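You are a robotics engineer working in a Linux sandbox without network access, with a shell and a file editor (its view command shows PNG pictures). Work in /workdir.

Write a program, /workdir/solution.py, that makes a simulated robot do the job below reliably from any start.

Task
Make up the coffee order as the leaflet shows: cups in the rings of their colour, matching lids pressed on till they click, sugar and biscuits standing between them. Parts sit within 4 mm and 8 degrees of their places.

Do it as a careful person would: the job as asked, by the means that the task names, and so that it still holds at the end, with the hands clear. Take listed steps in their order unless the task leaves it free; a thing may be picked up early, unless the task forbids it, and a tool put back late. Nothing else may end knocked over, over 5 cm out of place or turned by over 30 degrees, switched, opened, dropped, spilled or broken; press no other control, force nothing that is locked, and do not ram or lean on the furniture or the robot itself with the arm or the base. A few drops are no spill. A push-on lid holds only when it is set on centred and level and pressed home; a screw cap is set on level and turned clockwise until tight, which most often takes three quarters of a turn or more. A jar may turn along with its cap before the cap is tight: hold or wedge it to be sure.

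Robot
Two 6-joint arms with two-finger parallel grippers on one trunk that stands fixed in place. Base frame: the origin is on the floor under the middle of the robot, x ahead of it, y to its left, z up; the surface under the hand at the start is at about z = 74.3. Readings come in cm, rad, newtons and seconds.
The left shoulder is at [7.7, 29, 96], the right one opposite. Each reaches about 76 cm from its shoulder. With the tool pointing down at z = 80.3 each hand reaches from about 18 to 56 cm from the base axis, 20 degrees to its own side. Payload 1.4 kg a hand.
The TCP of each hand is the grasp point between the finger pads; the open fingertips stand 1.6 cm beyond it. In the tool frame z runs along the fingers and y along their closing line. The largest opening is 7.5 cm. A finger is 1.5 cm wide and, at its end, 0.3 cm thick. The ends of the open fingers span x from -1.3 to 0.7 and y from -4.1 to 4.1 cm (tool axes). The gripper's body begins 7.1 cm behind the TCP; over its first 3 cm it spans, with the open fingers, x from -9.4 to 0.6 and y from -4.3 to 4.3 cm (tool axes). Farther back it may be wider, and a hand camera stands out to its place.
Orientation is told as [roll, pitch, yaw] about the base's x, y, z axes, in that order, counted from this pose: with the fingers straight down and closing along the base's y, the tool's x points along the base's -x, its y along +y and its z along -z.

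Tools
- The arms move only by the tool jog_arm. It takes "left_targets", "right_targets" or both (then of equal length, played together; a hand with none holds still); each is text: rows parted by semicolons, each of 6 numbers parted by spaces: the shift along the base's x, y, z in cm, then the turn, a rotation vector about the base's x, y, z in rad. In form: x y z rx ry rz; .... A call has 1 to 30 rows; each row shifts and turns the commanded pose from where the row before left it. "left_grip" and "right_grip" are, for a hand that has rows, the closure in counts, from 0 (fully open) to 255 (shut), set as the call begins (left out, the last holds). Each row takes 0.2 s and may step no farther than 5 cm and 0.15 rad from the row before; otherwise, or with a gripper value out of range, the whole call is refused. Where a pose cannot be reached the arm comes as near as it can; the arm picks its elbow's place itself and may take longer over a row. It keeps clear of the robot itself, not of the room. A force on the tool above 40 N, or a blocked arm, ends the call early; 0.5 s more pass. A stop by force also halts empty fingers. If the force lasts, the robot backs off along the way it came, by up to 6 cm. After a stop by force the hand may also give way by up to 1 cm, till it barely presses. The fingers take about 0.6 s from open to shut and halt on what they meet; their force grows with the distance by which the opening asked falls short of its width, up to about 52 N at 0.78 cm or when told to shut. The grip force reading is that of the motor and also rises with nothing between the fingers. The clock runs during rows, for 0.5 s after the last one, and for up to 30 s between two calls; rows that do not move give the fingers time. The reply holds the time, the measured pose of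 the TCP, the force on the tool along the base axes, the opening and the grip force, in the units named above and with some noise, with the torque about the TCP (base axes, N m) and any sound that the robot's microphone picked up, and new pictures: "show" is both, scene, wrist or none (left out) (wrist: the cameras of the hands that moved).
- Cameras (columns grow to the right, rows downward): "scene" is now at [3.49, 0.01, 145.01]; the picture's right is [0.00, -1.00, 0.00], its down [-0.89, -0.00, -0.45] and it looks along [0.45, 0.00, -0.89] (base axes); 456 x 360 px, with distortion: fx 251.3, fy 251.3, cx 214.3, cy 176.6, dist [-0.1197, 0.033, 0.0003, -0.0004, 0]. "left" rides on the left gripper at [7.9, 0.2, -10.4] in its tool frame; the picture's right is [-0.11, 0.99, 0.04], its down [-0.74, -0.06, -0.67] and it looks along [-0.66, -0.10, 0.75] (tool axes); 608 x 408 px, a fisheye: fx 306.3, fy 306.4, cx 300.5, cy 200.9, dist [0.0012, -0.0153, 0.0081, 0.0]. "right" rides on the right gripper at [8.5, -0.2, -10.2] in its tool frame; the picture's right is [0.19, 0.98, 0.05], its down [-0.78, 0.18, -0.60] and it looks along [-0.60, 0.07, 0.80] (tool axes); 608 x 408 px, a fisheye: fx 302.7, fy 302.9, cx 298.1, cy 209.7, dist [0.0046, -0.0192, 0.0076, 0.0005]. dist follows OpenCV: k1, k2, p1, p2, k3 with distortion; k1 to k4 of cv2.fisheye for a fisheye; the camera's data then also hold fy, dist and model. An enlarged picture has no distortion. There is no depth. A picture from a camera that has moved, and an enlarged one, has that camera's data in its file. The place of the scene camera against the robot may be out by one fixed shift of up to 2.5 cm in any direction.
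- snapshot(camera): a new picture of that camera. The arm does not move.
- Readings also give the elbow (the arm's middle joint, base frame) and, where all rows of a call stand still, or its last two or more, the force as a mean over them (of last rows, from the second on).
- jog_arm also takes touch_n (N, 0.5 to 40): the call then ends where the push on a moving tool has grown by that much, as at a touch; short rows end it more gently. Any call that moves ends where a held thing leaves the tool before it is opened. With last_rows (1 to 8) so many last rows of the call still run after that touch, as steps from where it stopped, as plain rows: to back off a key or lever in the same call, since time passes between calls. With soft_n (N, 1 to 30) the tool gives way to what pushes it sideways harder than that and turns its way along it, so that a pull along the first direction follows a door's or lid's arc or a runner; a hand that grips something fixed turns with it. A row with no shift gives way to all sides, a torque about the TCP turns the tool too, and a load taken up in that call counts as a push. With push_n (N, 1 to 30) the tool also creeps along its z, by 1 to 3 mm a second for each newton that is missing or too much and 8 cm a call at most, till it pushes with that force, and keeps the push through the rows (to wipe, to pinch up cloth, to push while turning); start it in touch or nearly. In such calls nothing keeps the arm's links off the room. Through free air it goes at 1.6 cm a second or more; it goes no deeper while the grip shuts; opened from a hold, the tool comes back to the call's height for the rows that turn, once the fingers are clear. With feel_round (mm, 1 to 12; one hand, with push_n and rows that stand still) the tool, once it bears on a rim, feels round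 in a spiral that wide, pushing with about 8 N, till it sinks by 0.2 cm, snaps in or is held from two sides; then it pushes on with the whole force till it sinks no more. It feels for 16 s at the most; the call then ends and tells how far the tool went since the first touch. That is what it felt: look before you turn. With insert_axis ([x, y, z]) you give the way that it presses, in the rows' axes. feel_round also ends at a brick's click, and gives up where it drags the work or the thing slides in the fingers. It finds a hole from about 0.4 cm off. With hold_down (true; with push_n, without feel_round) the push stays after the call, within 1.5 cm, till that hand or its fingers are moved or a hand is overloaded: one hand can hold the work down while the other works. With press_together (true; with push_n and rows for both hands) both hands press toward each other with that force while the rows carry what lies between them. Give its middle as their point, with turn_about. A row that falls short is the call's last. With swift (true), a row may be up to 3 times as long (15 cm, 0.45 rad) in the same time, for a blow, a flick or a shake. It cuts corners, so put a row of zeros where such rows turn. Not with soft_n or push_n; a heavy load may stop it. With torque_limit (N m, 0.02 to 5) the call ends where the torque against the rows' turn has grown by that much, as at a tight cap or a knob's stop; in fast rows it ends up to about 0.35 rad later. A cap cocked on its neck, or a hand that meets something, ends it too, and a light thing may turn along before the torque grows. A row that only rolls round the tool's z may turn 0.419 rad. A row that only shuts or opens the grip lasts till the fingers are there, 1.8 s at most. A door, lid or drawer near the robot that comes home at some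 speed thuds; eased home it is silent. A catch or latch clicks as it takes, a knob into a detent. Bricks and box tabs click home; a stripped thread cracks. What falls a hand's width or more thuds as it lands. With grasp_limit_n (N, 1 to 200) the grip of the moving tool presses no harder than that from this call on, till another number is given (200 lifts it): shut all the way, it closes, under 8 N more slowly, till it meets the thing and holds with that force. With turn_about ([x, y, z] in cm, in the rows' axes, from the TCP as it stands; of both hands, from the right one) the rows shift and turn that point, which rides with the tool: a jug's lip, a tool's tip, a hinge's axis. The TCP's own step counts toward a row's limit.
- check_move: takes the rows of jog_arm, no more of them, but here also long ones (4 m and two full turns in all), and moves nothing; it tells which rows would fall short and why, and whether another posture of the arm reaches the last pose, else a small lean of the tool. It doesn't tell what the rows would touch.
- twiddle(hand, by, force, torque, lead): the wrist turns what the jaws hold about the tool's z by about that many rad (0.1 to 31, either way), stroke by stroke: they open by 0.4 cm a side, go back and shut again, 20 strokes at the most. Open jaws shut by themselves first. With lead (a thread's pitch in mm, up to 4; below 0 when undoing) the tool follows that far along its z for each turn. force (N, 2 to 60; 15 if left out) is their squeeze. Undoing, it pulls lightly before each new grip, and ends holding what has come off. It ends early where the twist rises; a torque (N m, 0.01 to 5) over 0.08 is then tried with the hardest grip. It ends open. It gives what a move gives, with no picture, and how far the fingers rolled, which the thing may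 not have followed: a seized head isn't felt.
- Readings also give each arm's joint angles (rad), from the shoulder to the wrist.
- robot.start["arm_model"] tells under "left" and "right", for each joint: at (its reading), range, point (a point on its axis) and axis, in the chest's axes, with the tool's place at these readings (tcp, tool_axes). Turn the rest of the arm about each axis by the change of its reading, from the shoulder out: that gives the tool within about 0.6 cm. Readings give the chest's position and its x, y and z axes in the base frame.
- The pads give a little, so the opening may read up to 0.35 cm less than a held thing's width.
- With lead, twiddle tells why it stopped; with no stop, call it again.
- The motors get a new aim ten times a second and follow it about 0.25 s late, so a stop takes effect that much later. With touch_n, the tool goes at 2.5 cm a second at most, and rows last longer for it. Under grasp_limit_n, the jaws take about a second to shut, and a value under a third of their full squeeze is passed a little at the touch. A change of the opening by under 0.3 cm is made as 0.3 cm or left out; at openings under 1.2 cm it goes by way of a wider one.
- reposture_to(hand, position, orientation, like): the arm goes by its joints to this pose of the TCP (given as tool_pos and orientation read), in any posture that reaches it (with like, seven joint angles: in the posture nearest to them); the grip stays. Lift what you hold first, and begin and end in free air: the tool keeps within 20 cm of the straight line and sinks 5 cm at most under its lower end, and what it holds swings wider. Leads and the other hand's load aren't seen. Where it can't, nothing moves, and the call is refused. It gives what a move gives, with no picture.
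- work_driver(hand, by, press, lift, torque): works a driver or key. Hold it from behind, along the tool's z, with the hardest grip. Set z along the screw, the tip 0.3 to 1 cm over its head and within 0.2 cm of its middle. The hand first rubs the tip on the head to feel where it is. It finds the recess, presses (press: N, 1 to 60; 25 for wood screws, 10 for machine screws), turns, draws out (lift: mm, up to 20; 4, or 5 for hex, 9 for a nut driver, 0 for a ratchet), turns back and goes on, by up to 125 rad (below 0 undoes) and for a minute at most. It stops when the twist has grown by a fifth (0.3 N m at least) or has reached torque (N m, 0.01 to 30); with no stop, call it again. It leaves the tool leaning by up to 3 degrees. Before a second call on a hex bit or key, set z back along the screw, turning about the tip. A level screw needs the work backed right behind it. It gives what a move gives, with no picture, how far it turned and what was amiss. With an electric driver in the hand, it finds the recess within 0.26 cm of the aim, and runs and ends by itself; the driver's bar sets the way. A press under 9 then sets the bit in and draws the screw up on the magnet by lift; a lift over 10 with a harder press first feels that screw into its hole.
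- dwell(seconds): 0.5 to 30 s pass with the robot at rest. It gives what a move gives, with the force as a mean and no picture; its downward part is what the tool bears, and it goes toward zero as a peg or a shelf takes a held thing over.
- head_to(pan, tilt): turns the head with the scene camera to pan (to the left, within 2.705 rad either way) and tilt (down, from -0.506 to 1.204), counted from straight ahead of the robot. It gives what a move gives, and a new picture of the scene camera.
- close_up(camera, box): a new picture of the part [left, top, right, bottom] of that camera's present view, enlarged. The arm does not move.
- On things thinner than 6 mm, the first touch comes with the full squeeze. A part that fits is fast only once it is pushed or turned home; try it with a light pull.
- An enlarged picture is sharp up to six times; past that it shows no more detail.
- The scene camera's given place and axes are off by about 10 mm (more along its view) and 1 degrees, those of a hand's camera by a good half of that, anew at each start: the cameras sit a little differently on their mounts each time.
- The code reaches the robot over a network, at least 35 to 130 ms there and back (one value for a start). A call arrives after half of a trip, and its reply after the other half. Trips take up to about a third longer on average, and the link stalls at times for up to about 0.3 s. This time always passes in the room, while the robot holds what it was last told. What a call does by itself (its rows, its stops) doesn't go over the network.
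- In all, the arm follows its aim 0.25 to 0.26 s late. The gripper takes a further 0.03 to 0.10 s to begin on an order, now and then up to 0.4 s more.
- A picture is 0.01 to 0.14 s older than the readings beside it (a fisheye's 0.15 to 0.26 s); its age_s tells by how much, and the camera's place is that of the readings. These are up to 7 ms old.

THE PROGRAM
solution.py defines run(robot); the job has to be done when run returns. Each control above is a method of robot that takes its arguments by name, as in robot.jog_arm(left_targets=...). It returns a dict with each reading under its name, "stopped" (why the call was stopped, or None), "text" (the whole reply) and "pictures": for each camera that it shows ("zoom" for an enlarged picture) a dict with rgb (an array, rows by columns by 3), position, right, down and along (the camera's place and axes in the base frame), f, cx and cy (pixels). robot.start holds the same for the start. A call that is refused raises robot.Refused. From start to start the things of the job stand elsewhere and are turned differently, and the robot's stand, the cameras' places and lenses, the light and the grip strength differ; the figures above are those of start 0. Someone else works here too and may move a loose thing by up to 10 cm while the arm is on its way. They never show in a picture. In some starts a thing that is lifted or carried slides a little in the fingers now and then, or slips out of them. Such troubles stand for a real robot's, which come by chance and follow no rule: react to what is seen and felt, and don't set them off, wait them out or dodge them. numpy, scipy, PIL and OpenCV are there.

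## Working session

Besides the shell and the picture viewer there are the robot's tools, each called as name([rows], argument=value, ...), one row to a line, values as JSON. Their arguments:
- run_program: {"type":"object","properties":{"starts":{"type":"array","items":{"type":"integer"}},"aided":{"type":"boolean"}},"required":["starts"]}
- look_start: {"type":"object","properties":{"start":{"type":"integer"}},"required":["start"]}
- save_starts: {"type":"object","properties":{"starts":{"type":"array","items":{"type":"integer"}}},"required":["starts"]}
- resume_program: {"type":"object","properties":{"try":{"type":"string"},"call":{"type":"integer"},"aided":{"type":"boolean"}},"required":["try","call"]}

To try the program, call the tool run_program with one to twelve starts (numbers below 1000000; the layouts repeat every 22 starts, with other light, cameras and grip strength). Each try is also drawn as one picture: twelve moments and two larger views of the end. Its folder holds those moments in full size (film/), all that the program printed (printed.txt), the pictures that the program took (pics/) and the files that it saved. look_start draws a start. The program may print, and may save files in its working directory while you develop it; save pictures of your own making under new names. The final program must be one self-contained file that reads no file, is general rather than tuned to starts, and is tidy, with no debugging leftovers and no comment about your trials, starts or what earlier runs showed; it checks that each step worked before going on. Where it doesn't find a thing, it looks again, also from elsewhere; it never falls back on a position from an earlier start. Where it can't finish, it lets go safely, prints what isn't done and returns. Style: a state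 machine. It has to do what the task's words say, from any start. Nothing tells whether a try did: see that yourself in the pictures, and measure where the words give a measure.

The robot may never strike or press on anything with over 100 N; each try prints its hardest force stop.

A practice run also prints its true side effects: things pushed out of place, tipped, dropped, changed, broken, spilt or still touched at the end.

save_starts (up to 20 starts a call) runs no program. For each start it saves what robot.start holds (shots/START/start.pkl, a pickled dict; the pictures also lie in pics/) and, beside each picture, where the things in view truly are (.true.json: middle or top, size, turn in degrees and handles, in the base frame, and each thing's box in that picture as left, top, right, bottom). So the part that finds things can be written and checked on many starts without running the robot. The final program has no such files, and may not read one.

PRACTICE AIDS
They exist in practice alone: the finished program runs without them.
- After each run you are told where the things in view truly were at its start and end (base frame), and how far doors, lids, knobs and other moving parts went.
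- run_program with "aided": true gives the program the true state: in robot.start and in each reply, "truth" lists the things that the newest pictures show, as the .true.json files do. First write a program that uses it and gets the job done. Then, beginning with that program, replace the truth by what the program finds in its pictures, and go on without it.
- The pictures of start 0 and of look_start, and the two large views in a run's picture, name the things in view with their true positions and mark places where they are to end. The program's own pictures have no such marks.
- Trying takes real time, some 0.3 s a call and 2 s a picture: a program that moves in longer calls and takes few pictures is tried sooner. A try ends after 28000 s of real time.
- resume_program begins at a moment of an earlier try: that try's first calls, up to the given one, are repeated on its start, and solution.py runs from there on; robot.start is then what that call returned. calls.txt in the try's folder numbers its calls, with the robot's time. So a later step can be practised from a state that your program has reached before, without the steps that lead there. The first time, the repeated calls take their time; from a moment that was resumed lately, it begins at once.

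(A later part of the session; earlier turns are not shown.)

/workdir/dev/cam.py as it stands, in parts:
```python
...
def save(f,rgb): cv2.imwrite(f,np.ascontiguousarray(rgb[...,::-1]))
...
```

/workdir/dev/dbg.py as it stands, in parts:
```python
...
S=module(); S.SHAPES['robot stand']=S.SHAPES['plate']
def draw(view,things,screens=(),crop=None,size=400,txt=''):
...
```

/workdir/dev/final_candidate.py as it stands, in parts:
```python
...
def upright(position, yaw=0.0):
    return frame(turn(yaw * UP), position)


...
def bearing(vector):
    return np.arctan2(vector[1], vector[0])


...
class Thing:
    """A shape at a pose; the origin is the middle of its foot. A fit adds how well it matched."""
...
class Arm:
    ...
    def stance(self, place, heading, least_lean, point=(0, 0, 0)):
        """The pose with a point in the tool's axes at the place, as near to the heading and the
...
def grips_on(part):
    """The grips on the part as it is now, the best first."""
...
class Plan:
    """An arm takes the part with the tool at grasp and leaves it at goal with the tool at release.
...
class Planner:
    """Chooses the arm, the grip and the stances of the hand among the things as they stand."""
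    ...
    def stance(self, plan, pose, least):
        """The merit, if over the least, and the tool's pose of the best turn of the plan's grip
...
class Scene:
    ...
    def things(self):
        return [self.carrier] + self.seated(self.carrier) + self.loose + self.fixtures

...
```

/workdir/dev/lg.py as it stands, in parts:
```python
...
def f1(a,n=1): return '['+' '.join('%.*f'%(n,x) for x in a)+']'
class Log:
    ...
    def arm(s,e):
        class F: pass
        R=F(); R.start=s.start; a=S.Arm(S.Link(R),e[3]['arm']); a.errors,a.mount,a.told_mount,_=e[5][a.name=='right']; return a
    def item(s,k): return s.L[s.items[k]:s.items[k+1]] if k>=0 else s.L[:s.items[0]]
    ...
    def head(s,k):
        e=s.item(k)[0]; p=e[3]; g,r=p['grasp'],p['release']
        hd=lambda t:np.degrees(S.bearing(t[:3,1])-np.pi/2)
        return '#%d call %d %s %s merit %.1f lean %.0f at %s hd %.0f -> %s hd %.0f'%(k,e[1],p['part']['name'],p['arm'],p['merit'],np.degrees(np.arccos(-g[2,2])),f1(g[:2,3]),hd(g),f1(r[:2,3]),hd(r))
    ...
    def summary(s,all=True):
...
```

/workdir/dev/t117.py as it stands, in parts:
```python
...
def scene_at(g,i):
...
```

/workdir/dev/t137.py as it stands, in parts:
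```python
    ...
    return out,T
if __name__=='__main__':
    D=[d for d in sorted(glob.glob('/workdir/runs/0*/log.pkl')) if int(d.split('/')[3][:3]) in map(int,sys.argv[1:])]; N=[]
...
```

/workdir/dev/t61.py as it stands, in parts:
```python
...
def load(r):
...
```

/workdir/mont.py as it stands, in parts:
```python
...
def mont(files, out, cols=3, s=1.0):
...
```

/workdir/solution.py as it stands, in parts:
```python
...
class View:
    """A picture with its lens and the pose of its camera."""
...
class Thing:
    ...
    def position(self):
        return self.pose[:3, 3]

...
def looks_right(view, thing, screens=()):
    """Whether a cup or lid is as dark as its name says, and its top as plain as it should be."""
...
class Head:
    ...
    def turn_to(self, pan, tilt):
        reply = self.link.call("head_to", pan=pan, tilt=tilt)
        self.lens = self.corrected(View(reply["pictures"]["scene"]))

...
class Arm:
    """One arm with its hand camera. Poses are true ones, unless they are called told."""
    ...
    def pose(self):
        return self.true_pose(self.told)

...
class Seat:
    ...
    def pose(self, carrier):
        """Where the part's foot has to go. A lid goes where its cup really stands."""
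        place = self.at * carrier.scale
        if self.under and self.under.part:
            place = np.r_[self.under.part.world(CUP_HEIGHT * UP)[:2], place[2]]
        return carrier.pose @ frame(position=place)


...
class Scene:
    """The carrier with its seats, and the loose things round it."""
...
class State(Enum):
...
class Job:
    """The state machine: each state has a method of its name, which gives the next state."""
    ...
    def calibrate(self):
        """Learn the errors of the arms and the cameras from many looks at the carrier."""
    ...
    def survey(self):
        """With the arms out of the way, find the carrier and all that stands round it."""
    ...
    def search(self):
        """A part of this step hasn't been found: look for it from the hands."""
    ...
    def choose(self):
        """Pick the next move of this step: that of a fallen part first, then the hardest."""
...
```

View /workdir/v/a.png

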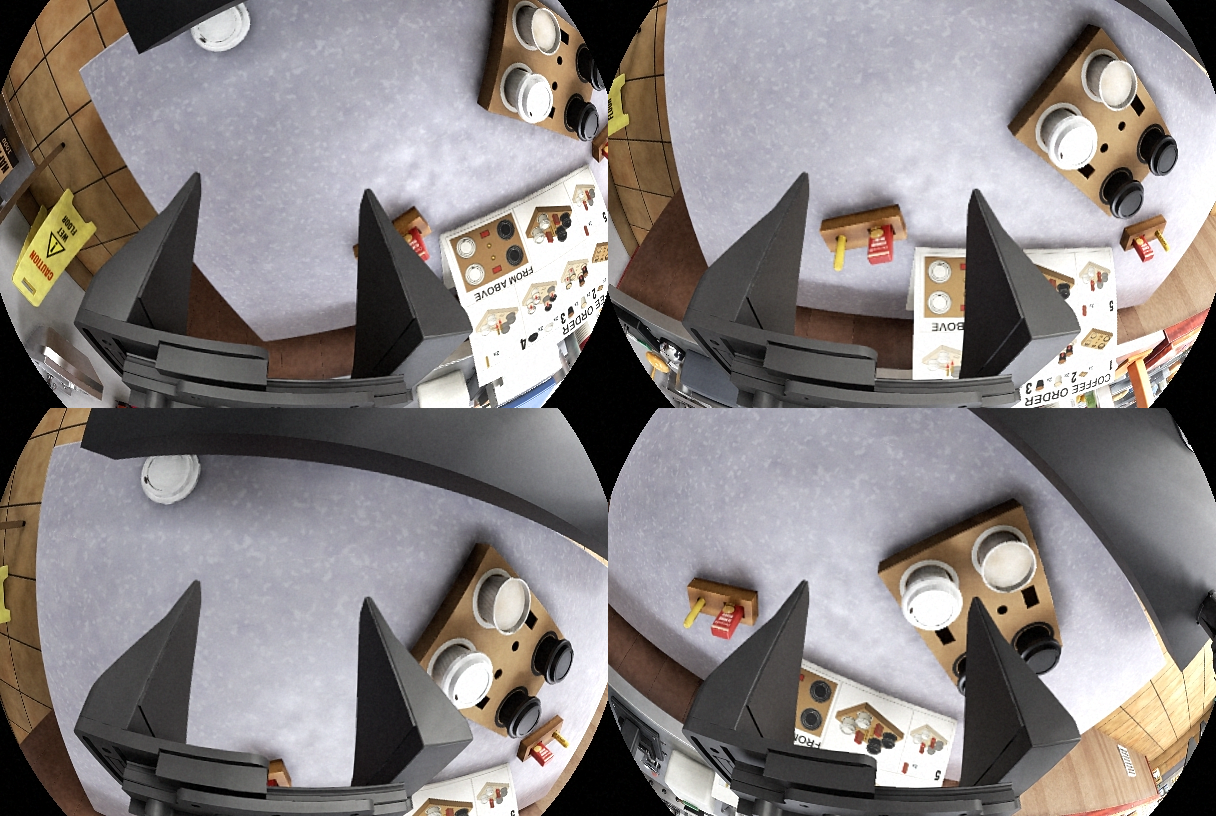

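```bash
cd /workdir && cat parts/3_arm.py; cat dev/tail.py; cat runs/036_start532/pics/434_right.json
```

```text
# ---------------------------------------------------------------- the robot

SHOULDER = np.array([6.0, 30.0, 96.0])
# From each joint to the next, and the axis of each joint, with the forearm level and ahead.
LINKS = np.array([(2, 0, 0), (0, 0, 26.4), (24.5, 0, 6), (7.4, 0, 0), (0, 0, 0), (16.63, 0, -4.4)])
AXES = np.eye(3)[[2, 1, 1, 1, 2, 0]]
TOOL_AHEAD = turn([0, np.pi / 2, 0])
ELBOW_LIMIT, WRIST_LIMITS = 1.48, np.array([1.536, 1.536, 2.059])
# Spread of an arm's errors: joint offsets, joint gains, sag, its base and its camera's turn.
ARM_DOUBT = np.r_[np.array([1.5, 2.5, 2.5, 3, 2, 3]) * DEG, [0.015] * 6,
                  np.array([0.02, 0.02, 0.05]) * DEG, 1.5, 1.5, 0.8, DEG, DEG, [0.5 * DEG] * 4]
JOINT_STIFFNESS = 100 * np.array([80, 80, 80, 10, 10, 10])
# How far the command of a joint may lead it to either side before the joint follows.
JOINT_PLAY = 0.001 * np.array([4, 5, 3, 4.5, 3.5, 2.5])
HAND_CAMERA = np.array([9.2, 0.0, -11.0])
HEAD_DOUBT = np.array([1.6, 1.6, 2.0, DEG, DEG, DEG])


def counts(width):
    return int(round(255 * (1 - np.clip(width / OPENING, 0, 1))))


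class Slipped(Exception):
    """The fingers have shut further than the part in them would let them."""


class Link:
    """The robot's controls, with its newest readings and a count of the snaps that it heard."""

    def __init__(self, robot):
        self.robot = robot
        self.readings = robot.start
        self.snaps = 0

    def call(self, control, **arguments):
        reply = getattr(self.robot, control)(**arguments)
        if "left_tool_pos" in reply:
            self.readings = reply
        self.snaps += any(sound in str(reply.get("heard")) for sound in ("snap", "click"))
        return reply

    def picture(self, camera, box=None):
        if box is None:
            return View(self.call("snapshot", camera=camera)["pictures"][camera])
        return View(self.call("close_up", camera=camera, box=box)["pictures"]["zoom"])


class Head:
    """The scene camera."""

    def __init__(self, link):
        self.link = link
        self.doubt, self.errors = HEAD_DOUBT, np.zeros(6)
        self.lens = View(link.readings["pictures"]["scene"])

    def turn_to(self, pan, tilt):
        reply = self.link.call("head_to", pan=pan, tilt=tilt)
        self.lens = self.corrected(View(reply["pictures"]["scene"]))

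    def camera_pose(self, told):
        return nudged(told, self.errors)

    def corrected(self, view):
        view.pose = self.camera_pose(view.told)
        return view

    def look(self, points=None):
        box = None if points is None else self.corrected(self.lens).box_round(points)
        return self.corrected(self.link.picture("scene", box))


class Arm:
    """One arm with its hand camera. Poses are true ones, unless they are called told."""

    def __init__(self, link, name):
        self.link, self.name = link, name
        self.side = 1 if name == "left" else -1
        self.shoulder = SHOULDER * (1, self.side, 1)
        self.doubt, self.errors = ARM_DOUBT, np.zeros(len(ARM_DOUBT))
        self.lens = View(link.readings["pictures"][name])
        self.told = self.command = self.read_pose()
        self.lead = np.zeros(6)
        self.mount = self.told_mount = inv(self.told) @ self.lens.told
        self.fingertips_match = 0.0
        self.least_width = None  # of the fingers while they hold a part
        self.balks = []          # poses at which the hand couldn't do its work

    # kinematics

    def joints(self, told):
        """The joint angles of a told pose, and the cm of reach that are left."""
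        axes = told[:3, :3] @ TOOL_AHEAD.T
        wrist = told[:3, 3] - axes @ LINKS[5] - self.shoulder
        swing = bearing(wrist)
        pitch, bend, roll = Rotation.from_matrix(turn(-swing * UP) @ axes).as_euler("YZX")
        out, _, up = turn(-swing * UP) @ wrist - LINKS[0] - turn([0, pitch, 0]) @ LINKS[3]
        upper, fore, span = norm(LINKS[1]), norm(LINKS[2]), np.hypot(out, up)
        fold = np.arccos(np.clip((span ** 2 - upper ** 2 - fore ** 2) / (2 * upper * fore), -1, 1))
        lift = np.arctan2(out, up) - np.arctan2(fore * np.sin(fold), upper + fore * np.cos(fold))
        elbow = fold - np.arctan2(LINKS[2, 0], LINKS[2, 2])
        return np.array([swing, lift, elbow, pitch - lift - elbow, bend, roll]), upper + fore - span

    def chain(self, angles):
        """The tool's pose and the joints' places, from the shoulder."""
        axes, places = np.eye(3), [np.zeros(3)]
        for angle, axis, link in zip(angles, AXES, LINKS):
            axes = axes @ turn(angle * axis)
            places.append(places[-1] + axes @ link)
        return frame(axes @ TOOL_AHEAD, places[-1]), np.array(places)

    def true_pose(self, told):
        offset, gain, sag, base = np.split(self.errors[:-3], [6, 12, 15])
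        angles, _ = self.joints(told)
        plain, places = self.chain(angles)
        levers = ((places[5] + places[6]) / 2 - places[1:4]) @ turn(angles[0] * UP)[:, 0]
        bent, _ = self.chain(angles * (1 + gain) + offset + np.r_[0, sag * levers, 0, 0])
        stand = frame(position=self.shoulder)
        return nudged(stand, base) @ bent @ inv(stand @ plain) @ told

    def told_for(self, pose):
        told = pose
        for _ in range(3):
            told = nudged(told, gap(pose, self.true_pose(told)))
        return told

    def slack(self, pose):
        """About how many cm the pose lies inside what the arm can take."""
        return self.told_slack(nudged(pose, gap(pose, self.true_pose(pose))))

    def slack_between(self, start, end):
        """The least slack on the straight way from one told pose to another."""
        step = gap(end, start)
        return min(self.told_slack(nudged(start, share * step)) for share in np.arange(0.1, 1, 0.1))

    def told_slack(self, told):
        angles, reach = self.joints(told)
        camera = put(told, HAND_CAMERA)
        off_shoulder = norm((camera - self.shoulder)[:2]) - 8.3
        off_plate = max(camera[0] - 18.8, camera[2] - 86.8)
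        off_limits = min(*(WRIST_LIMITS - abs(angles[3:])), ELBOW_LIMIT - angles[2])
        return min(reach, off_shoulder, off_plate, 12 * off_limits)

    def trust(self, pose):
        """A merit that is low near the poses at which the hand has balked."""
        steps = [gap(pose, balk) for balk in self.balks]
        return min((0.5 + 0.2 * norm(step[:3]) + norm(step[3:]) for step in steps), default=2)

    def slopes(self):
        """For each joint, the step that the tool makes for a rad of its turn."""
        angles, _ = self.joints(self.told)
        pose, _ = self.chain(angles)
        return np.array([gap(self.chain(angles + row)[0], pose) for row in 1e-4 * np.eye(6)]) / 1e-4

    # senses

    def reading(self, what):
        return self.link.readings[f"{self.name}_{what}"]

    def read_pose(self):
        roll, pitch, yaw = self.reading("orientation")
        return frame(tool_axes(yaw, -pitch, roll), self.reading("tool_pos"))

    def pose(self):
        return self.true_pose(self.told)

    def width(self):
        return self.reading("gripper_width")

    def camera_in_tool(self):
        return frame(turn(self.errors[-3:])) @ self.mount

    def camera_pose(self, told):
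        return self.true_pose(told @ inv(self.told_mount)) @ self.camera_in_tool()

    def look(self, points=None):
        """The hand camera's whole picture, or an enlarged one round the points."""
        self.lens.pose = self.pose() @ self.camera_in_tool()
        view = self.link.picture(self.name, None if points is None else self.lens.box_round(points))
        view.pose, self.told = self.camera_pose(view.told), view.told @ inv(self.told_mount)
        return view

    def look_at(self, thing, margin):
        corners = thing.corners()[::2, None] + margin * lattice((-1, 1), (-1, 1), (-1, 0.5))
        return self.look(corners.reshape(-1, 3))

    def parts(self):
        """The fingers and the palm, as things that hide others."""
        pose, half = self.pose(), self.width() / 2
        return [Thing("left finger", shifted(pose, half * pose[:3, 1])),
                Thing("right finger", shifted(pose, -half * pose[:3, 1])), Thing("palm", pose)]

    def find_fingertips(self):
        """Learn from the open fingertips in the picture how the camera sits on the hand."""
        view = self.look(put(self.pose(), lattice((-1, 1.5), (-6.2, 6.2), (-1, 2.6))))
        view.pose = self.told_mount
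        doubt = doubts(0.7, 0.7, 0.4, 0.4)
        tips = seek(view, Thing("fingertips", np.eye(4)), 2.0, doubt, axes=view.pose[:3, :3],
                    depths=np.arange(-3, 3.1, 0.3))
        if tips.match > self.fingertips_match:
            self.fingertips_match, self.mount = tips.match, inv(tips.pose) @ self.told_mount

    # moves

    def play(self, rows, width=None, **options):
        """Play the rows; tells whether all of them ran."""
        options[f"{self.name}_targets"] = ";".join(" ".join(f"{value:.5f}" for value in row)
                                                   for row in rows)
        if width is not None:
            options[f"{self.name}_grip"], self.least_width = counts(width), None
        reply = self.link.call("jog_arm", **options)
        stopped = reply["stopped"] or "out of reach" in reply["text"]
        self.told = self.read_pose()
        for row in rows:
            before, self.command = self.command, nudged(self.command, row)
            turns = self.joints(self.command)[0] - self.joints(before)[0]
            self.lead = np.clip(self.lead + turns, -JOINT_PLAY, JOINT_PLAY)
        if stopped:
            self.command, self.lead = self.told, np.zeros(6)
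        if self.least_width and self.width() < self.least_width:
            raise Slipped
        return not stopped

    def step(self, step, pace=4.0, rest=2, first=(), **options):
        """After the first rows, ease through the step at up to pace cm a row; then rest."""
        count = int(np.ceil(1.5 * max(norm(step[:3]) / pace, norm(step[3:]) / 0.13, 0.01)))
        along = np.linspace(0, 1, count + 1)
        shares = np.diff(along ** 2 * (3 - 2 * along))
        rows = [*first, *np.outer(shares, step), *np.zeros((rest, 6))]
        return all(self.play(rows[i:i + 30], **options) for i in range(0, len(rows), 30))

    def go_halfway(self, told, **options):
        """Go to a stop on the way to a told pose, if the straight way won't do: the wrist has to
        turn the way round that suits it, and the hand has to pass ahead of the shoulder."""
        step = gap(told, self.told)
        if norm(step[3:]) > 1.3 or norm(step[:2]) > 8 and self.slack_between(self.told, told) < 0.3:
            angles = (self.joints(told)[0] + self.joints(self.told)[0]) / 2
            x, y, z = (told + self.told)[:3, 3] / 2
            stops = [frame(self.chain(angles)[0][:3, :3], (ahead, y, z))
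                     for ahead in np.arange(x, max(x + 1, 38), 2)]
            stop = max(stops, key=lambda each: min(0.5, self.slack_between(self.told, each),
                                                   self.slack_between(each, told)))
            self.step(gap(stop, self.told), **options)

    def move(self, goal, **options):
        """A long move, good to about a cm."""
        told = self.told_for(goal)
        self.go_halfway(told, **options)
        return self.step(gap(told, self.command), **options)

    def stance(self, place, heading, least_lean, point=(0, 0, 0)):
        """The pose with a point in the tool's axes at the place, as near to the heading and the
        lean as the arm allows."""
        outward = bearing(place - self.shoulder)
        heading = np.clip(heading, outward - 1.2, outward + 1.2)
        poses = [frame(tool_axes(heading, lean * DEG), place) @ inv(frame(position=point))
                 for lean in range(least_lean, 50, 3)]
        return max(poses, key=lambda pose: min(self.slack(pose), 1.0))

    def face(self, place, heading, least_lean, point=(0, 0, 0)):
        self.move(self.stance(place, heading, least_lean, point), rest=3)

    def edge_to(self, goal, pace=1.2):
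        """An exact move: each joint that turns back is also taken through its play."""
        told = self.told_for(goal)
        self.go_halfway(told, pace=pace)
        turns = self.joints(told)[0] - self.joints(self.told)[0]
        through = (np.sign(turns) * JOINT_PLAY - self.lead) * np.clip(abs(turns) / 0.0015, 0, 1)
        return self.step(gap(told, self.told), pace, first=[through @ self.slopes()])

    def edge_by(self, shift, pace=1.2):
        return self.edge_to(shifted(self.pose(), shift), pace)

    def steer(self, point, way, down):
        """Step down, and take a point that the tool carries part of a level way. The shoulder and
        the elbow jerk when they turn back, so the base does that, which has play to take up, and
        the wrist, gently, so that the scatter of the steps averages out."""
        steps = np.vstack([self.slopes()[[0, 3]], np.r_[UP, 0, 0, 0]])
        at_point = steps[:, :3] + np.cross(steps[:, 3:], point - self.pose()[:3, 3])
        base, wrist, _ = way @ inv(at_point)
        return self.edge_to(nudged(self.pose(), (0.8 * base, 0.35 * wrist, -down) @ steps))

    def lower(self, depth, stride, give, up=UP):
        """Go straight down by the depth, or till held back by the give; tells the depth left."""
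        bottom, ordered = self.pose()[:3, 3] @ up - depth, depth
        while depth > 0.06 and depth - ordered < give:
            down = np.clip(depth, 0.15, stride)
            ordered = ordered - down if self.edge_by(-down * up) else -np.inf
            depth = self.pose()[:3, 3] @ up - bottom
        return depth

    def wiggle(self, radius):
        """Take the command once round a level circle, so that a caught edge can slip in."""
        loop = np.vstack([np.zeros(3), circle(radius, 0, 10), (radius, 0, 0), np.zeros((3, 3))])
        self.play(np.diff(np.c_[loop, np.zeros_like(loop)], axis=0))

    def press(self, most):
        """Press straight down ever harder, up to so many N or till something snaps."""
        for force in np.arange(6, most + 1, 3.5):
            felt, slopes = np.array(self.reading("ft_force")), self.slopes()
            more = np.r_[np.clip(0.4 * felt[:2], -1, 1), -np.clip(force - felt[2], 2.5, 4.5)]
            bend = (slopes[:, :3] @ more / JOINT_STIFFNESS) @ slopes
            if not self.step(bend, pace=1.0) or self.link.snaps:
                break

    def relax(self):
        """Take the command back to where the tool is, so that it no longer presses."""
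        self.step(gap(self.told, self.command), pace=1.0)

    def grip(self, width, **options):
        for _ in range(3):
            if self.play(np.zeros((5, 6)), width=width, **options):
                break

    def step_back(self):
        """Let go of what the other hand holds and get out of its way."""
        self.grip(OPENING)
        self.edge_by(-6 * self.pose()[:3, 2])
        self.park()

    def park(self):
        """Go aside, out of the head's view of the table, with the hand camera turned to it."""
        aside = frame(tool_axes(-0.5 * self.side, 10 * DEG), (20, 48 * self.side, 100))
        for _ in range(3):
            if norm(gap(aside, self.pose())) > 3:
                self.move(aside, width=OPENING)
                self.command = self.told


class Calibration:
    """Finds the errors of the arms and the head, and the carrier's place and scale."""

    def __init__(self, carrier):
        self.carrier = carrier
        self.sightings = []

    def add(self, owner, view, found):
        spread = 4 * found.doubt + doubts(0.08, 0.08, 0.12, 0.12)
        weight = np.linalg.cholesky(inv(spread)).T
        self.sightings.append((owner, view.told, view.pose, found, weight))

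    def misfits(self):
        rows = []
        for owner, told, assumed, found, weight in self.sightings:
            relative = inv(owner.camera_pose(told)) @ self.carrier.pose
            relative[:3, 3] *= found.scale / self.carrier.scale
            rows.append(weight @ gap(assumed @ relative, found.pose))
        return np.array(rows)

    def solve(self):
        """Fit all errors to the sightings; gives the worst misfit in standard deviations."""
        owners = list(dict.fromkeys(sighting[0] for sighting in self.sightings))
        ends = np.cumsum([5] + [len(owner.doubt) for owner in owners])

        def residuals(values):
            self.carrier = Thing("carrier", upright(values[:3], values[3] * DEG), values[4] / 50)
            for owner, part in zip(owners, np.split(values, ends)[1:]):
                owner.errors = part * owner.doubt
            return np.r_[self.misfits().ravel(), values[5:], (self.carrier.scale - 1) / 0.1]

        carrier = self.carrier
        start = np.r_[carrier.position, yaw_of(carrier.pose) / DEG, 50 * carrier.scale,
                      np.concatenate([owner.errors / owner.doubt for owner in owners])]
        residuals(least_squares(residuals, start, max_nfev=5).x)
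        return abs(self.misfits()).max()




# ================= DEBUG TAIL
import pickle, time, traceback, copy, os
_LOG = []
_T0 = time.time()
_OUT = []
def _note(*a):
    _OUT.append(" ".join(str(x) for x in a))
class _Robot:
    def __init__(s, r):
        s.r = r; s.start = r.start; s.Refused = r.Refused; s.n = 0; s.truth = r.start.get("truth")
    def __getattr__(s, name):
        def f(**k):
            r = getattr(s.r, name)(**k); s.n += 1
            s.truth = r.get("truth", s.truth)
            _LOG.append(("call", s.n, name, k, {a: b for a, b in r.items() if a != "pictures"}))
            return r
        return f
def _plain(t):
    return dict(name=t.name, pose=t.pose.copy(), scale=t.scale, match=t.match, seen=t.seen)
_depth = [0]; _VIEWS = {}
def _wrap(name):
    g = globals(); f = g[name]
    import inspect; sig = inspect.signature(f)
    def w(*a, **k):
        _depth[0] += 1
        try: r = f(*a, **k)
        finally: _depth[0] -= 1
        if not _depth[0]:
            b = sig.bind(*a, **k).arguments; vs = list(np.ravel(a[0])); v = vs[0]
            res = [(c, _plain(t)) for c, t in r] if isinstance(r, list) else _plain(r)
            _LOG.append((name, v.n, v.pose.copy(), _plain(a[1]), [_plain(t) for t in b.get("screens", ())], res, b.get("doubt"), [(u.n, u.pose.copy()) for u in vs[1:]]))
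        return r
    g[name] = w
for _n in ("fit", "seek", "scan", "find_carrier"): _wrap(_n)
_vi = View.__init__
def _view_init(s, p):
    _vi(s, p); s.n = len(_VIEWS); _VIEWS[s.n] = (_R[0].n, dict(p, rgb=cv2.imencode(".jpg", np.asarray(p["rgb"], np.uint8), [cv2.IMWRITE_JPEG_QUALITY, 97, cv2.IMWRITE_JPEG_SAMPLING_FACTOR, cv2.IMWRITE_JPEG_SAMPLING_FACTOR_444])[1].tobytes()))
View.__init__ = _view_init
_R = [None]
def _state(name):
    f = getattr(Job, name)
    def w(s):
        p = s.plan
        _LOG.append(("state", _R[0].n, name, p and dict(merit=p.merit, arm=p.arm.name, part=_plain(p.part), grasp=p.grasp, release=p.release, seat=p.seat and p.seat.at),
                     s.scene and _plain(s.scene.carrier), [(a.errors.copy(), a.mount.copy(), a.told_mount.copy(), a.fingertips_match) for a in s.arms], [_plain(t) for t in s.scene.loose] if s.scene else []))
        if _STOP(s, name): return State.DONE
        return f(s)
    setattr(Job, name, w)
for _s in State:
    if _s is not State.DONE: _state(_s.name.lower())
def _STOP(s, name): return False
def run(robot):
    _R[0] = _Robot(robot)
    try: Job(_R[0]).run()
    except Exception: traceback.print_exc(limit=-2, file=__import__("sys").stdout)
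    finally:
        pickle.dump((_LOG, _VIEWS, robot.start), open("log.pkl", "wb"))
        print("calls", _R[0].n, "views", len(_VIEWS), "real %.0f cpu %.0f" % (time.time() - _T0, time.process_time()))
_ps = print_lag
def print_lag(a, b):
    r = _ps(a, b); _LOG.append(("print", b, r)); return r
_loc = locate
def locate(views, part, place, things):
    _depth[0] += 1
    try: r = _loc(views, part, place, things)
    finally: _depth[0] -= 1
    _LOG.append(("locate", [(v.n, v.pose.copy()) for v in views], _plain(part), place, [_plain(t) for t in things], _plain(r)))
    return r

_sah = Job.see_at_hole
def _see_at_hole(s, carrier):
    r = _sah(s, carrier)
    _LOG.append(("hole", _R[0].n, s.over_rim(), r[1].copy(), r[0].match, s.plan.arm.pose(), s.foot() - s.plan.goal[:3, 3], s.visits[State.THREAD], s.watcher_offset is not None))
    return r
Job.see_at_hole = _see_at_hole
{"position": [22.17, -27.59, 105.08], "right": [-0.1476, 0.9826, 0.1124], "down": [0.9701, 0.1217, 0.2102], "along": [0.193, 0.14, -0.9711], "f": 314.5, "cx": 303.5, "cy": 193.1, "fy": 314.6, "dist": [-0.0649, -0.0145, 0.0057, -0.0002], "model": "fisheye", "age_s": 0.248}
```

```bash
cd /workdir && sed -n '222,352p' parts/2_shapes.py; ls dev | tr '\n' ' '; grep -l "under_plate\|PLATE_EDGE" dev/*.py
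```

```text
SHAPES.update({f"fallen {name}": shape.marked(marks) for name, shape in SHAPES.items()
               for kind, marks in TELLING_MARKS.items() if kind in name})


@dataclass(eq=False)
class Thing:
    """A shape at a pose; the origin is the middle of its foot. A fit adds how well it matched."""
    name: str
    pose: np.ndarray
    scale: float = 1.0
    match: float = 0.0
    seen: int = 0
    doubt: np.ndarray = None

    @property
    def kind(self):
        return self.name.split()[-1]

    @property
    def position(self):
        return self.pose[:3, 3]

    def world(self, points):
        return put(self.pose, np.multiply(points, self.scale))

    def local(self, points):
        return (points - self.position) @ self.pose[:3, :3] / self.scale

    def corners(self):
        return self.world(SHAPES[self.name].corners)

    def middle(self):
        return self.world(SHAPES[self.name].middle)

    def bottom(self):
        return self.corners()[:, 2].min()

    def top(self):
        return self.corners()[:, 2].max()

    def stands(self):
        return tilt_of(self.pose) < 6 * DEG

    def moved(self, motion):
        return replace(self, pose=motion @ self.pose)

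    def from_near(self):
        """The thing as a hand sees it from close by, where both edges of a cup's rim show."""
        return replace(self, name="near cup" if self.kind == "cup" else self.name)

    def centred(self, middle, rotation):
        """The thing with these axes and with its middle at this point."""
        offset = self.scale * rotation @ SHAPES[self.name].middle
        return replace(self, pose=frame(rotation, middle - offset))

    def flipped(self):
        """The thing turned end for end."""
        return self.centred(self.middle(), self.pose[:3, :3] * (-1, 1, -1))

    def distance(self, points):
        local = self.local(points)
        return self.scale * np.min([s.distance(local) for s in SHAPES[self.name].solids], axis=0)

    def hides(self, eye, points):
        eye, points = self.local(eye), self.local(points)
        return np.any([s.crossed(eye, points, 0.12) for s in SHAPES[self.name].solids], axis=0)


# ---------------------------------------------------------------- fitting outlines

PRINT_SPACING = 0.03


def doubts(across, height, tilt=0.0, yaw=0.0):
    """The covariance of a pose that is uncertain by so many cm and degrees."""
    spread = [across, across, height, tilt * DEG, tilt * DEG, yaw * DEG]
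    return np.diag(np.maximum(spread, 1e-5) ** 2)


def outline(view, thing, screens=()):
    """Points of the thing's outline that no screen hides, their pixels, normals and tints."""
    eye = view.pose[:3, 3]
    edges = SHAPES[thing.name].outline(thing.local(eye))
    edges = edges[view.shows(view.project(thing.world(edges[:, 0])))]
    for screen in screens:
        edges = edges[~screen.hides(eye, thing.world(edges[:, 0]))]
    points = thing.world(edges[:, 0])
    pixels = view.project(points)
    along = unit(view.project(thing.world(edges[:, 0] + 0.01 * edges[:, 1])) - pixels)
    inward = view.project(thing.world(0.99 * edges[:, 0] + 0.01 * edges[:, 4])) - pixels
    normals = along[:, ::-1] * (1, -1)
    normals *= np.where((normals * inward).sum(axis=1) > 0, -1, 1)[:, None]
    return points, pixels, normals, edges[:, 5]


def edge_strength(steps, tints):
    """How well outward colour steps (points x places x rgb) suit the tint of each point."""
    tinted = -np.einsum("npk,nk->np", steps, tints)
    return np.where(tints.any(axis=1)[:, None], tinted, 0.6 * norm(steps, axis=2))


def sweep(view, thing, shifts, blur, screens=()):
    """For each shift of the thing, the share of its outline that lies within blur of an edge."""
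    points, _, normals, tints = outline(view, thing, screens)
    if len(points) < 10:
        return np.zeros(len(shifts))
    stride = 1 + len(points) // 80
    points, normals, tints = points[::stride], normals[::stride], tints[::stride]
    pixels = view.project(points[:, None] + shifts)
    across, down = view.gradient(blur * view.pixels_per_cm(thing.position))
    steps = (view.sample(pixels, across) * normals[:, None, :1]
             + view.sample(pixels, down) * normals[:, None, 1:])
    return (np.tanh(edge_strength(steps, tints) / 20) * view.shows(pixels)).mean(axis=0)


def nearest_edges(view, pixels, normals, tints, window):
    """Offsets along the normals to the best edges within the window, and which are real."""
    offsets = np.arange(-np.ceil(window) - 1.5, np.ceil(window) + 1.6, 0.5)
    colours = view.sample(pixels[:, None] + normals[:, None] * offsets[:, None])
    strength = edge_strength(colours[:, 4:] - colours[:, :-4], tints)
    before, here, after = strength[:, :-2], strength[:, 1:-1], strength[:, 2:]
    peaks = np.where((here >= before) & (here > after) & (here > 3), here, 0)
    offsets = offsets[3:-3]
    best = (np.sqrt(peaks) * np.exp(-0.5 * (offsets / window) ** 2)).argmax(axis=1)
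    at = np.arange(len(pixels)), best
    bend = np.minimum(before[at] - 2 * here[at] + after[at], -1e-6)
    return offsets[best] + np.clip(0.25 * (before[at] - after[at]) / bend, -0.5, 0.5), peaks[at] > 0


def pulls(view, thing, screens, window):
    """A row for each point of the outline: how a step of the thing moves it, how far off its edge
__pycache__ cam.py cs.py dbg.py dr.py e1.py e10.py e11.py e2.py e3.py e4.py e5.py e6.py e7.py e8.py e9.py ed.py exp.py final_candidate.py fit.py hc.py ins.py kin.py lg.py lint.py s2.py sm.py st.py sv.py t1.py t10.py t100.py t101.py t102.py t103.py t104.py t105.py t106.py t107.py t108.py t109.py t11.py t110.py t111.py t112.py t113.py t114.py t115.py t116.py t117.py t118.py t119.py t12.py t120.py t121.py t13.py t130.py t131.py t132.py t133.py t134.py t135.out t135.py t136.py t137.py t14.py t15.py t16.py t17.py t2.py t20.py t21.py t22.py t23.py t24.py t25.py t26.py t27.py t28.py t29.py t3.py t30.py t31.py t32.py t33.py t34.py t35.py t36.py t37.py t38.py t39.py t4.py t40.py t41.py t42.py t43.py t44.py t45.py t5.py t50.py t51.py t52.py t53.py t54.py t55.py t56.py t57.py t58.py t59.py t6.py t60.py t61.py t62.py t63.py t64.py t65.py t66.py t67.py t68.py t69.py t7.py t70.py t71.py t72.py t73.py t74.py t75.py t76.py t77.py t78.py t79.py t8.py t80.py t81.py t82.py t83.py t84.py t85.py t86.py t9.py t90.py t91.py t92.py t93.py t94.py t95.py t96.py t97.py t98.py t99.py tail.py x1.py x2.py x3.py x4.py x5.py x6.py x7.py x8.py dev/final_candidate.py
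```

```bash
cd /workdir/dev && export OMP_NUM_THREADS=1 && cat > t140.py <<'E'
from lg import *
from t117 import scene_at
g=Log('34:444'); g.summary()
ks=[k for k in range(len(g.items)-1) if 'lid' in g.item(k)[0][3]['part']['name']]
k=ks[0]; e=g.item(k)[0]; sc,views=scene_at(g,g.items[k])
arms=[g.arm((0,0,0,dict(arm=n),0,e[5])) for n in('left','right')]
print(sc.table, sc.carrier.scale)
for name in ('white lid','white cup'):
  print(name)
  for x in (21,19,18,17,16,15,14):
    row=[]
    for y in range(-10,-50,-4):
        part=S.Thing(name,S.upright((x,y,sc.table)),sc.carrier.scale); sc.loose=[part]
        P=S.Planner(arms,sc.carrier,sc.things()); best=(-9,None)
        for grip in S.grips_on(part):
            m,t=P.stance(S.Plan(grip.merit,arms[1],part,grip),part.pose,max(-3,best[0]))
            if m>best[0]: best=(m,t)
        m,t=best
        row.append('%5.1f %3.0f/%4.0f'%(m,np.degrees(np.arccos(-t[2,2])),np.degrees(S.bearing(t[:3,1])-np.pi/2)) if t is not None else '      -       ')
    print(x,'|'.join(row))
E
python t140.py
```

```text
#0 c44 white cup r m2.0 t0 l20>20 agcmAIRC  
#1 c88 white cup l m1.7 t0 l25>25 agcmAIRC  
#2 c132 black cup l m2.0 t0 l20>20 agcmAIRC  
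#3 c177 black cup l m1.8 t0 l20>20 agcmAIRC  
#4 c224 white lid r m2.0 t0 l20>20 agcmAIRC  
#5 c268 white lid r m1.0 t0 l6>6 agcmAIRC  
#6 c314 black lid l m2.0 t0 l20>20 agcmAIRC  
#7 c358 black lid l m1.8 t0 l20>20 agcmAAIRC  
#8 c411 sugar stick l m2.0 t0 l20>20 agcmATIRC  
#9 c495 sugar stick r m2.0 t0 l20>20 agcmATmATIRC  
#10 c616 biscuit l m1.7 t0 l20>20 agcmAAIRC  
#11 c680 biscuit r m1.3 t0 l15>15 agcmAIRC  
74.23223061828722 0.9953779463810458
white lid
21   0.7  12/ -36|  1.0   6/  12|  1.0   6/   0|  1.0   6/ -12|  1.0   6/ -24|  0.7  12/  24|  1.0   6/  12|  1.0   6/ -12|  1.0   6/ -48|  1.2   0/ -96
19   0.9   6/ -12|  1.0   6/   0|  1.0   6/   0|  1.0   6/ -12|  0.6  12/ -24|  0.5  18/  24|  0.7  12/  12|  1.0   6/   0|  1.0   6/ -24|  1.0   6/ -96
18   0.5   0/   0|  1.0   6/   0|  1.0   6/   0|  0.7  12/ -12|  0.2  24/ -12|  0.2  24/  24|  0.5  18/  12|  1.0   6/   0|  1.0   6/   0|  1.0   6/ -96
17   0.4  18/ -12|  0.7  12/   0|  0.7  12/   0|  0.5  18/   0|  0.2  24/ -12|  0.0  29/  12|  0.3  18/  12|  0.7  12/   0|  0.7  12/ -12|  1.0   6/ -96
16  -0.3  24/ -12|  0.4  18/   0|  0.4  18/   0|  0.4  18/   0|  0.0  29/   0|  0.0  29/  12|  0.0  29/   0|  0.4  18/   0|  0.5  18/ -12|  1.0   6/ -96
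15  -0.8  29/ -12|  0.0  29/   0|  0.0  29/   0|  0.0  29/   0| -0.4  29/   0| -0.8  29/  12|  0.0  29/   0|  0.0  29/   0|  0.2  24/ -12|  1.0   6/ -96
14  -2.0  29/  12| -0.7  29/   0| -0.7  29/   0| -0.7  29/   0| -1.3  29/   0| -2.0  29/  12| -0.7  29/   0| -0.7  29/   0|  0.0  29/ -12|  1.0   6/ -96
white cup
21   1.3  15/   0|  1.6  10/   0|  1.6  10/   0|  1.2   0/ -12|  1.0   6/ -24|  0.7  12/  24|  1.0   6/  24|  1.2   0/   0|  1.6  10/ -12|  1.6  10/ -48
19   1.2   0/   0|  1.2   0/   0|  1.2   0/   0|  0.7  12/   0|  0.5  18/ -12|  0.2  24/  12|  0.5  12/  12|  1.0   6/   0|  1.2   0/   0|  1.6  10/ -24
18   0.5  18/   0|  0.5  18/   0|  0.5  18/   0|  0.5  18/   0|  0.2  24/   0|  0.0  29/   0|  0.2  24/   0|  0.5  18/   0|  1.2   0/ -12|  1.2   0/ -48
17  -0.6  24/   0| -0.4  29/   0| -0.4  29/   0| -0.4  29/   0| -0.4  29/   0| -0.4  29/   0| -0.4  29/   0| -0.4  29/   0|  1.0   6/ -24|  1.2   0/ -48
16  -1.8  29/   0| -1.8  29/   0| -1.8  29/   0| -1.8  29/   0| -1.8  29/   0| -1.8  29/   0| -1.8  29/   0| -1.8  29/   0|  0.7  12/ -36|  1.2   0/ -84
15  -3.0  29/   0| -3.0  29/   0| -3.0  29/   0| -3.0  29/   0| -3.0  29/   0| -3.0  29/   0| -3.0  29/   0| -2.9   6/ -12|  0.2  24/ -36|  1.2   0/ -84
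14       -       |      -       |      -       |      -       |      -       |      -       |      -       |      -       | -0.3  18/ -48|  1.0   6/ -84
```

save_starts(starts=[532])

```text
shots/532: start.pkl, pics/000_scene.true.json, pics/000_right.true.json, pics/000_left.true.json
```

```bash
cd /workdir/dev && export OMP_NUM_THREADS=1 && md5sum ../solution.py && cat > rp.py <<'E'
from lg import *
import json,os
from PIL import Image
D='/workdir/runs/036_start532/pics/'
def pic(n):
    p=json.load(open(D+n+'.json')); p['rgb']=np.array(Image.open(D+n+'.png').convert('RGB')); return p
class R:
    start=pickle.load(open('/workdir/shots/532/start.pkl','rb')); Refused=KeyError
    names=sorted(f[:-4] for f in os.listdir(D) if f.endswith('.png') and not f.startswith('000')); i=0
    def nxt(s,key):
        n=s.names[s.i]; s.i+=1; assert n.endswith(key),(n,key); return {'pictures':{key:pic(n)}}
    def seek(s,n): s.i=s.names.index(n)
    def head_to(s,**k): return s.nxt('scene')
    def snapshot(s,camera): return s.nxt(camera)
    def close_up(s,camera,box): return s.nxt('zoom')
def job():
    r=R(); j=S.Job(r)
    def face(a,*x,**k):
        a.told=a.command=S.View(pic(r.names[r.i])).told@S.inv(a.told_mount)
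    S.Arm.face=face; S.Arm.park=lambda a:None
    return r,j
if __name__=='__main__':
    r,j=job(); j.visits[S.State.CALIBRATE]=1
    print(j.calibrate(), r.names[r.i]); sc=j.scene
    print(sc.carrier.position,sc.carrier.scale)
    j.survey()
    for t in sc.loose: print(t.name,t.position,t.match)
    pickle.dump(([(a.errors,a.mount,a.told_mount) for a in j.arms],j.head.errors,sc.carrier.pose,sc.carrier.scale,[(t.name,t.pose,t.scale) for t in sc.fixtures]),open('/workdir/dev/cal532.pkl','wb'))
E
python rp.py && cat > t141.py <<'E'
from rp import *
def restored():
    r,j=job(); A,H,cp,cs,F=pickle.load(open('/workdir/dev/cal532.pkl','rb'))
    for a,x in zip(j.arms,A): a.errors,a.mount,a.told_mount=x
    j.head.errors=H; j.head.turn_to(0,1); j.scene=sc=S.Scene(S.Thing('carrier',cp,cs)); sc.fixtures=[S.Thing(*f) for f in F]
    r.seek('053_zoom'); j.survey()
    for s in sc.seats[:8]:
        p=s.pose(sc.carrier)
        if not(s.name=='white lid' and p[0,3]<30): s.part=S.Thing(s.name,S.inv(sc.carrier.pose)@p,cs)
    r.seek('416_zoom'); j.survey()
    return r,j
if __name__=='__main__':
    r,j=restored(); sc=j.scene
    print([(t.name,f1(t.position)) for t in sc.loose])
    sc0=S.scan; ims=[]
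    def scan(view,thing,spots,turns,screens,count):
        o=sc0(view,thing,spots,turns,screens,count)
        if thing.kind=='lid':
            print([('%.2f'%s,f1(t.position),'%.2f'%t.match,S.looks_right(view,t,screens)) for s,t in o])
            for s,t in o:
                if S.norm(t.position[:2]-(17,-39))<4: ims.append(draw(view,[t],screens,crop=2.5))
        return o
    S.scan=scan
    j.search()
    print([(t.name,f1(t.position)) for t in sc.loose])
    if ims: mont(ims,'/workdir/v/a.png',3)
    j.visits[S.State.SEARCH]=1
    print(j.choose(), j.plan and j.plan.merit)
E
python t141.py
```

```text
e25b306ea37016fadbdf410c21e037af  ../solution.py
State.SURVEY 053_zoom
[33.88  2.87 74.23] 0.9956983300856685
caddy [52.36 25.39 74.22] 0.9239130434782609
caddy [ 54.25 -28.75  74.22] 0.7934782608695652
biscuit [53.26 22.77 74.81] 1.0
biscuit [ 53.08 -26.11  74.82] 0.8082191780821918
sugar stick [ 55.2  -31.55  74.82] 1.0
sugar stick [51.2  28.38 74.81] 1.0
black cup [39.77 22.96 74.23] 0.7142857142857143
black cup [32.04 22.29 74.23] 0.7051282051282052
black lid [32.03 34.92 74.23] 0.96
black lid [43.48 34.28 74.23] 0.9387755102040817
white cup [ 50.09 -16.15  74.23] 1.0
white cup [ 25.2  -18.44  74.23] 0.9459459459459459
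white lid [ 24.17 -34.77  74.22] 0.8
white lid [ 38.7  -27.36  74.22] 0.76
[('caddy', '[52.4 25.4 74.2]'), ('caddy', '[54.3 -28.8 74.2]'), ('biscuit', '[53.3 22.8 74.8]'), ('biscuit', '[53.1 -26.1 74.8]'), ('sugar stick', '[55.2 -31.6 74.8]'), ('sugar stick', '[51.2 28.4 74.8]')]
[('0.23', '[12.5 52.6 74.2]', '0.50', np.True_), ('0.17', '[14.5 52.6 74.2]', '0.35', np.True_)]
[]
[('0.38', '[64.9 42.9 74.2]', '0.53', np.True_), ('0.26', '[55.7 32.7 74.2]', '0.51', np.False_), ('0.39', '[65.2 51.6 74.2]', '0.47', False), ('0.41', '[67.8 54.1 74.2]', '0.57', np.True_)]
[('0.59', '[17.1 -38.4 74.2]', '0.83', np.True_)]
[('caddy', '[52.4 25.4 74.2]'), ('caddy', '[54.3 -28.8 74.2]'), ('biscuit', '[53.3 22.8 74.8]'), ('biscuit', '[53.1 -26.1 74.8]'), ('sugar stick', '[55.2 -31.6 74.8]'), ('sugar stick', '[51.2 28.4 74.8]'), ('white lid', '[17.1 -38.4 74.2]')]
State.APPROACH 0.6265678578673353
```

```bash
cd /workdir/dev && cat ../runs/036_start532/pics/441_zoom.json; echo; sed -n '385,425p' ../runs/036_start532/calls.txt | tr '\n' ';'; python - <<'E'
from PIL import Image
n=['441_zoom','467_zoom','470_zoom','473_zoom','476_zoom','478_zoom','481_zoom','484_zoom']
m=Image.new('RGB',(1280,640))
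for i,k in enumerate(n):
    a=Image.open(f'../runs/036_start532/pics/{k}.png'); a.thumbnail((320,320)); m.paste(a,((i%4)*320,(i//4)*320))
m.save('../v/b.png')
E
```

```text
{"position": [12.28, -39.54, 92.88], "right": [-0.077, 0.9938, 0.0803], "down": [0.9142, 0.0382, 0.4035], "along": [0.3979, 0.1045, -0.9115], "f": 1008.1, "cx": 385.8, "cy": 521.6, "age_s": 0.252}
385 629.1 s snapshot;386 631.5 s jog_arm;387 631.6 s snapshot;388 633.9 s jog_arm;389 634.1 s snapshot;390 636.9 s jog_arm;391 637.0 s snapshot;392 640.7 s jog_arm;393 654.6 s jog_arm;394 656.8 s jog_arm;395 657.0 s close_up;396 658.8 s jog_arm;397 661.9 s jog_arm;398 664.7 s jog_arm;399 664.9 s close_up;400 665.0 s close_up;401 665.1 s close_up;402 672.7 s jog_arm;403 672.8 s snapshot;404 675.3 s jog_arm;405 675.4 s snapshot;406 677.7 s jog_arm;407 677.8 s snapshot;408 680.7 s jog_arm;409 680.8 s snapshot;410 684.2 s jog_arm;411 697.8 s jog_arm;412 698.0 s snapshot;413 700.5 s jog_arm;414 700.6 s snapshot;415 702.8 s jog_arm;416 703.0 s snapshot;417 705.8 s jog_arm;418 706.0 s snapshot;419 709.6 s jog_arm;420 720.9 s close_up;421 723.9 s jog_arm;422 727.0 s jog_arm;423 727.1 s close_up;424 730.4 s jog_arm;425 733.6 s jog_arm;
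```

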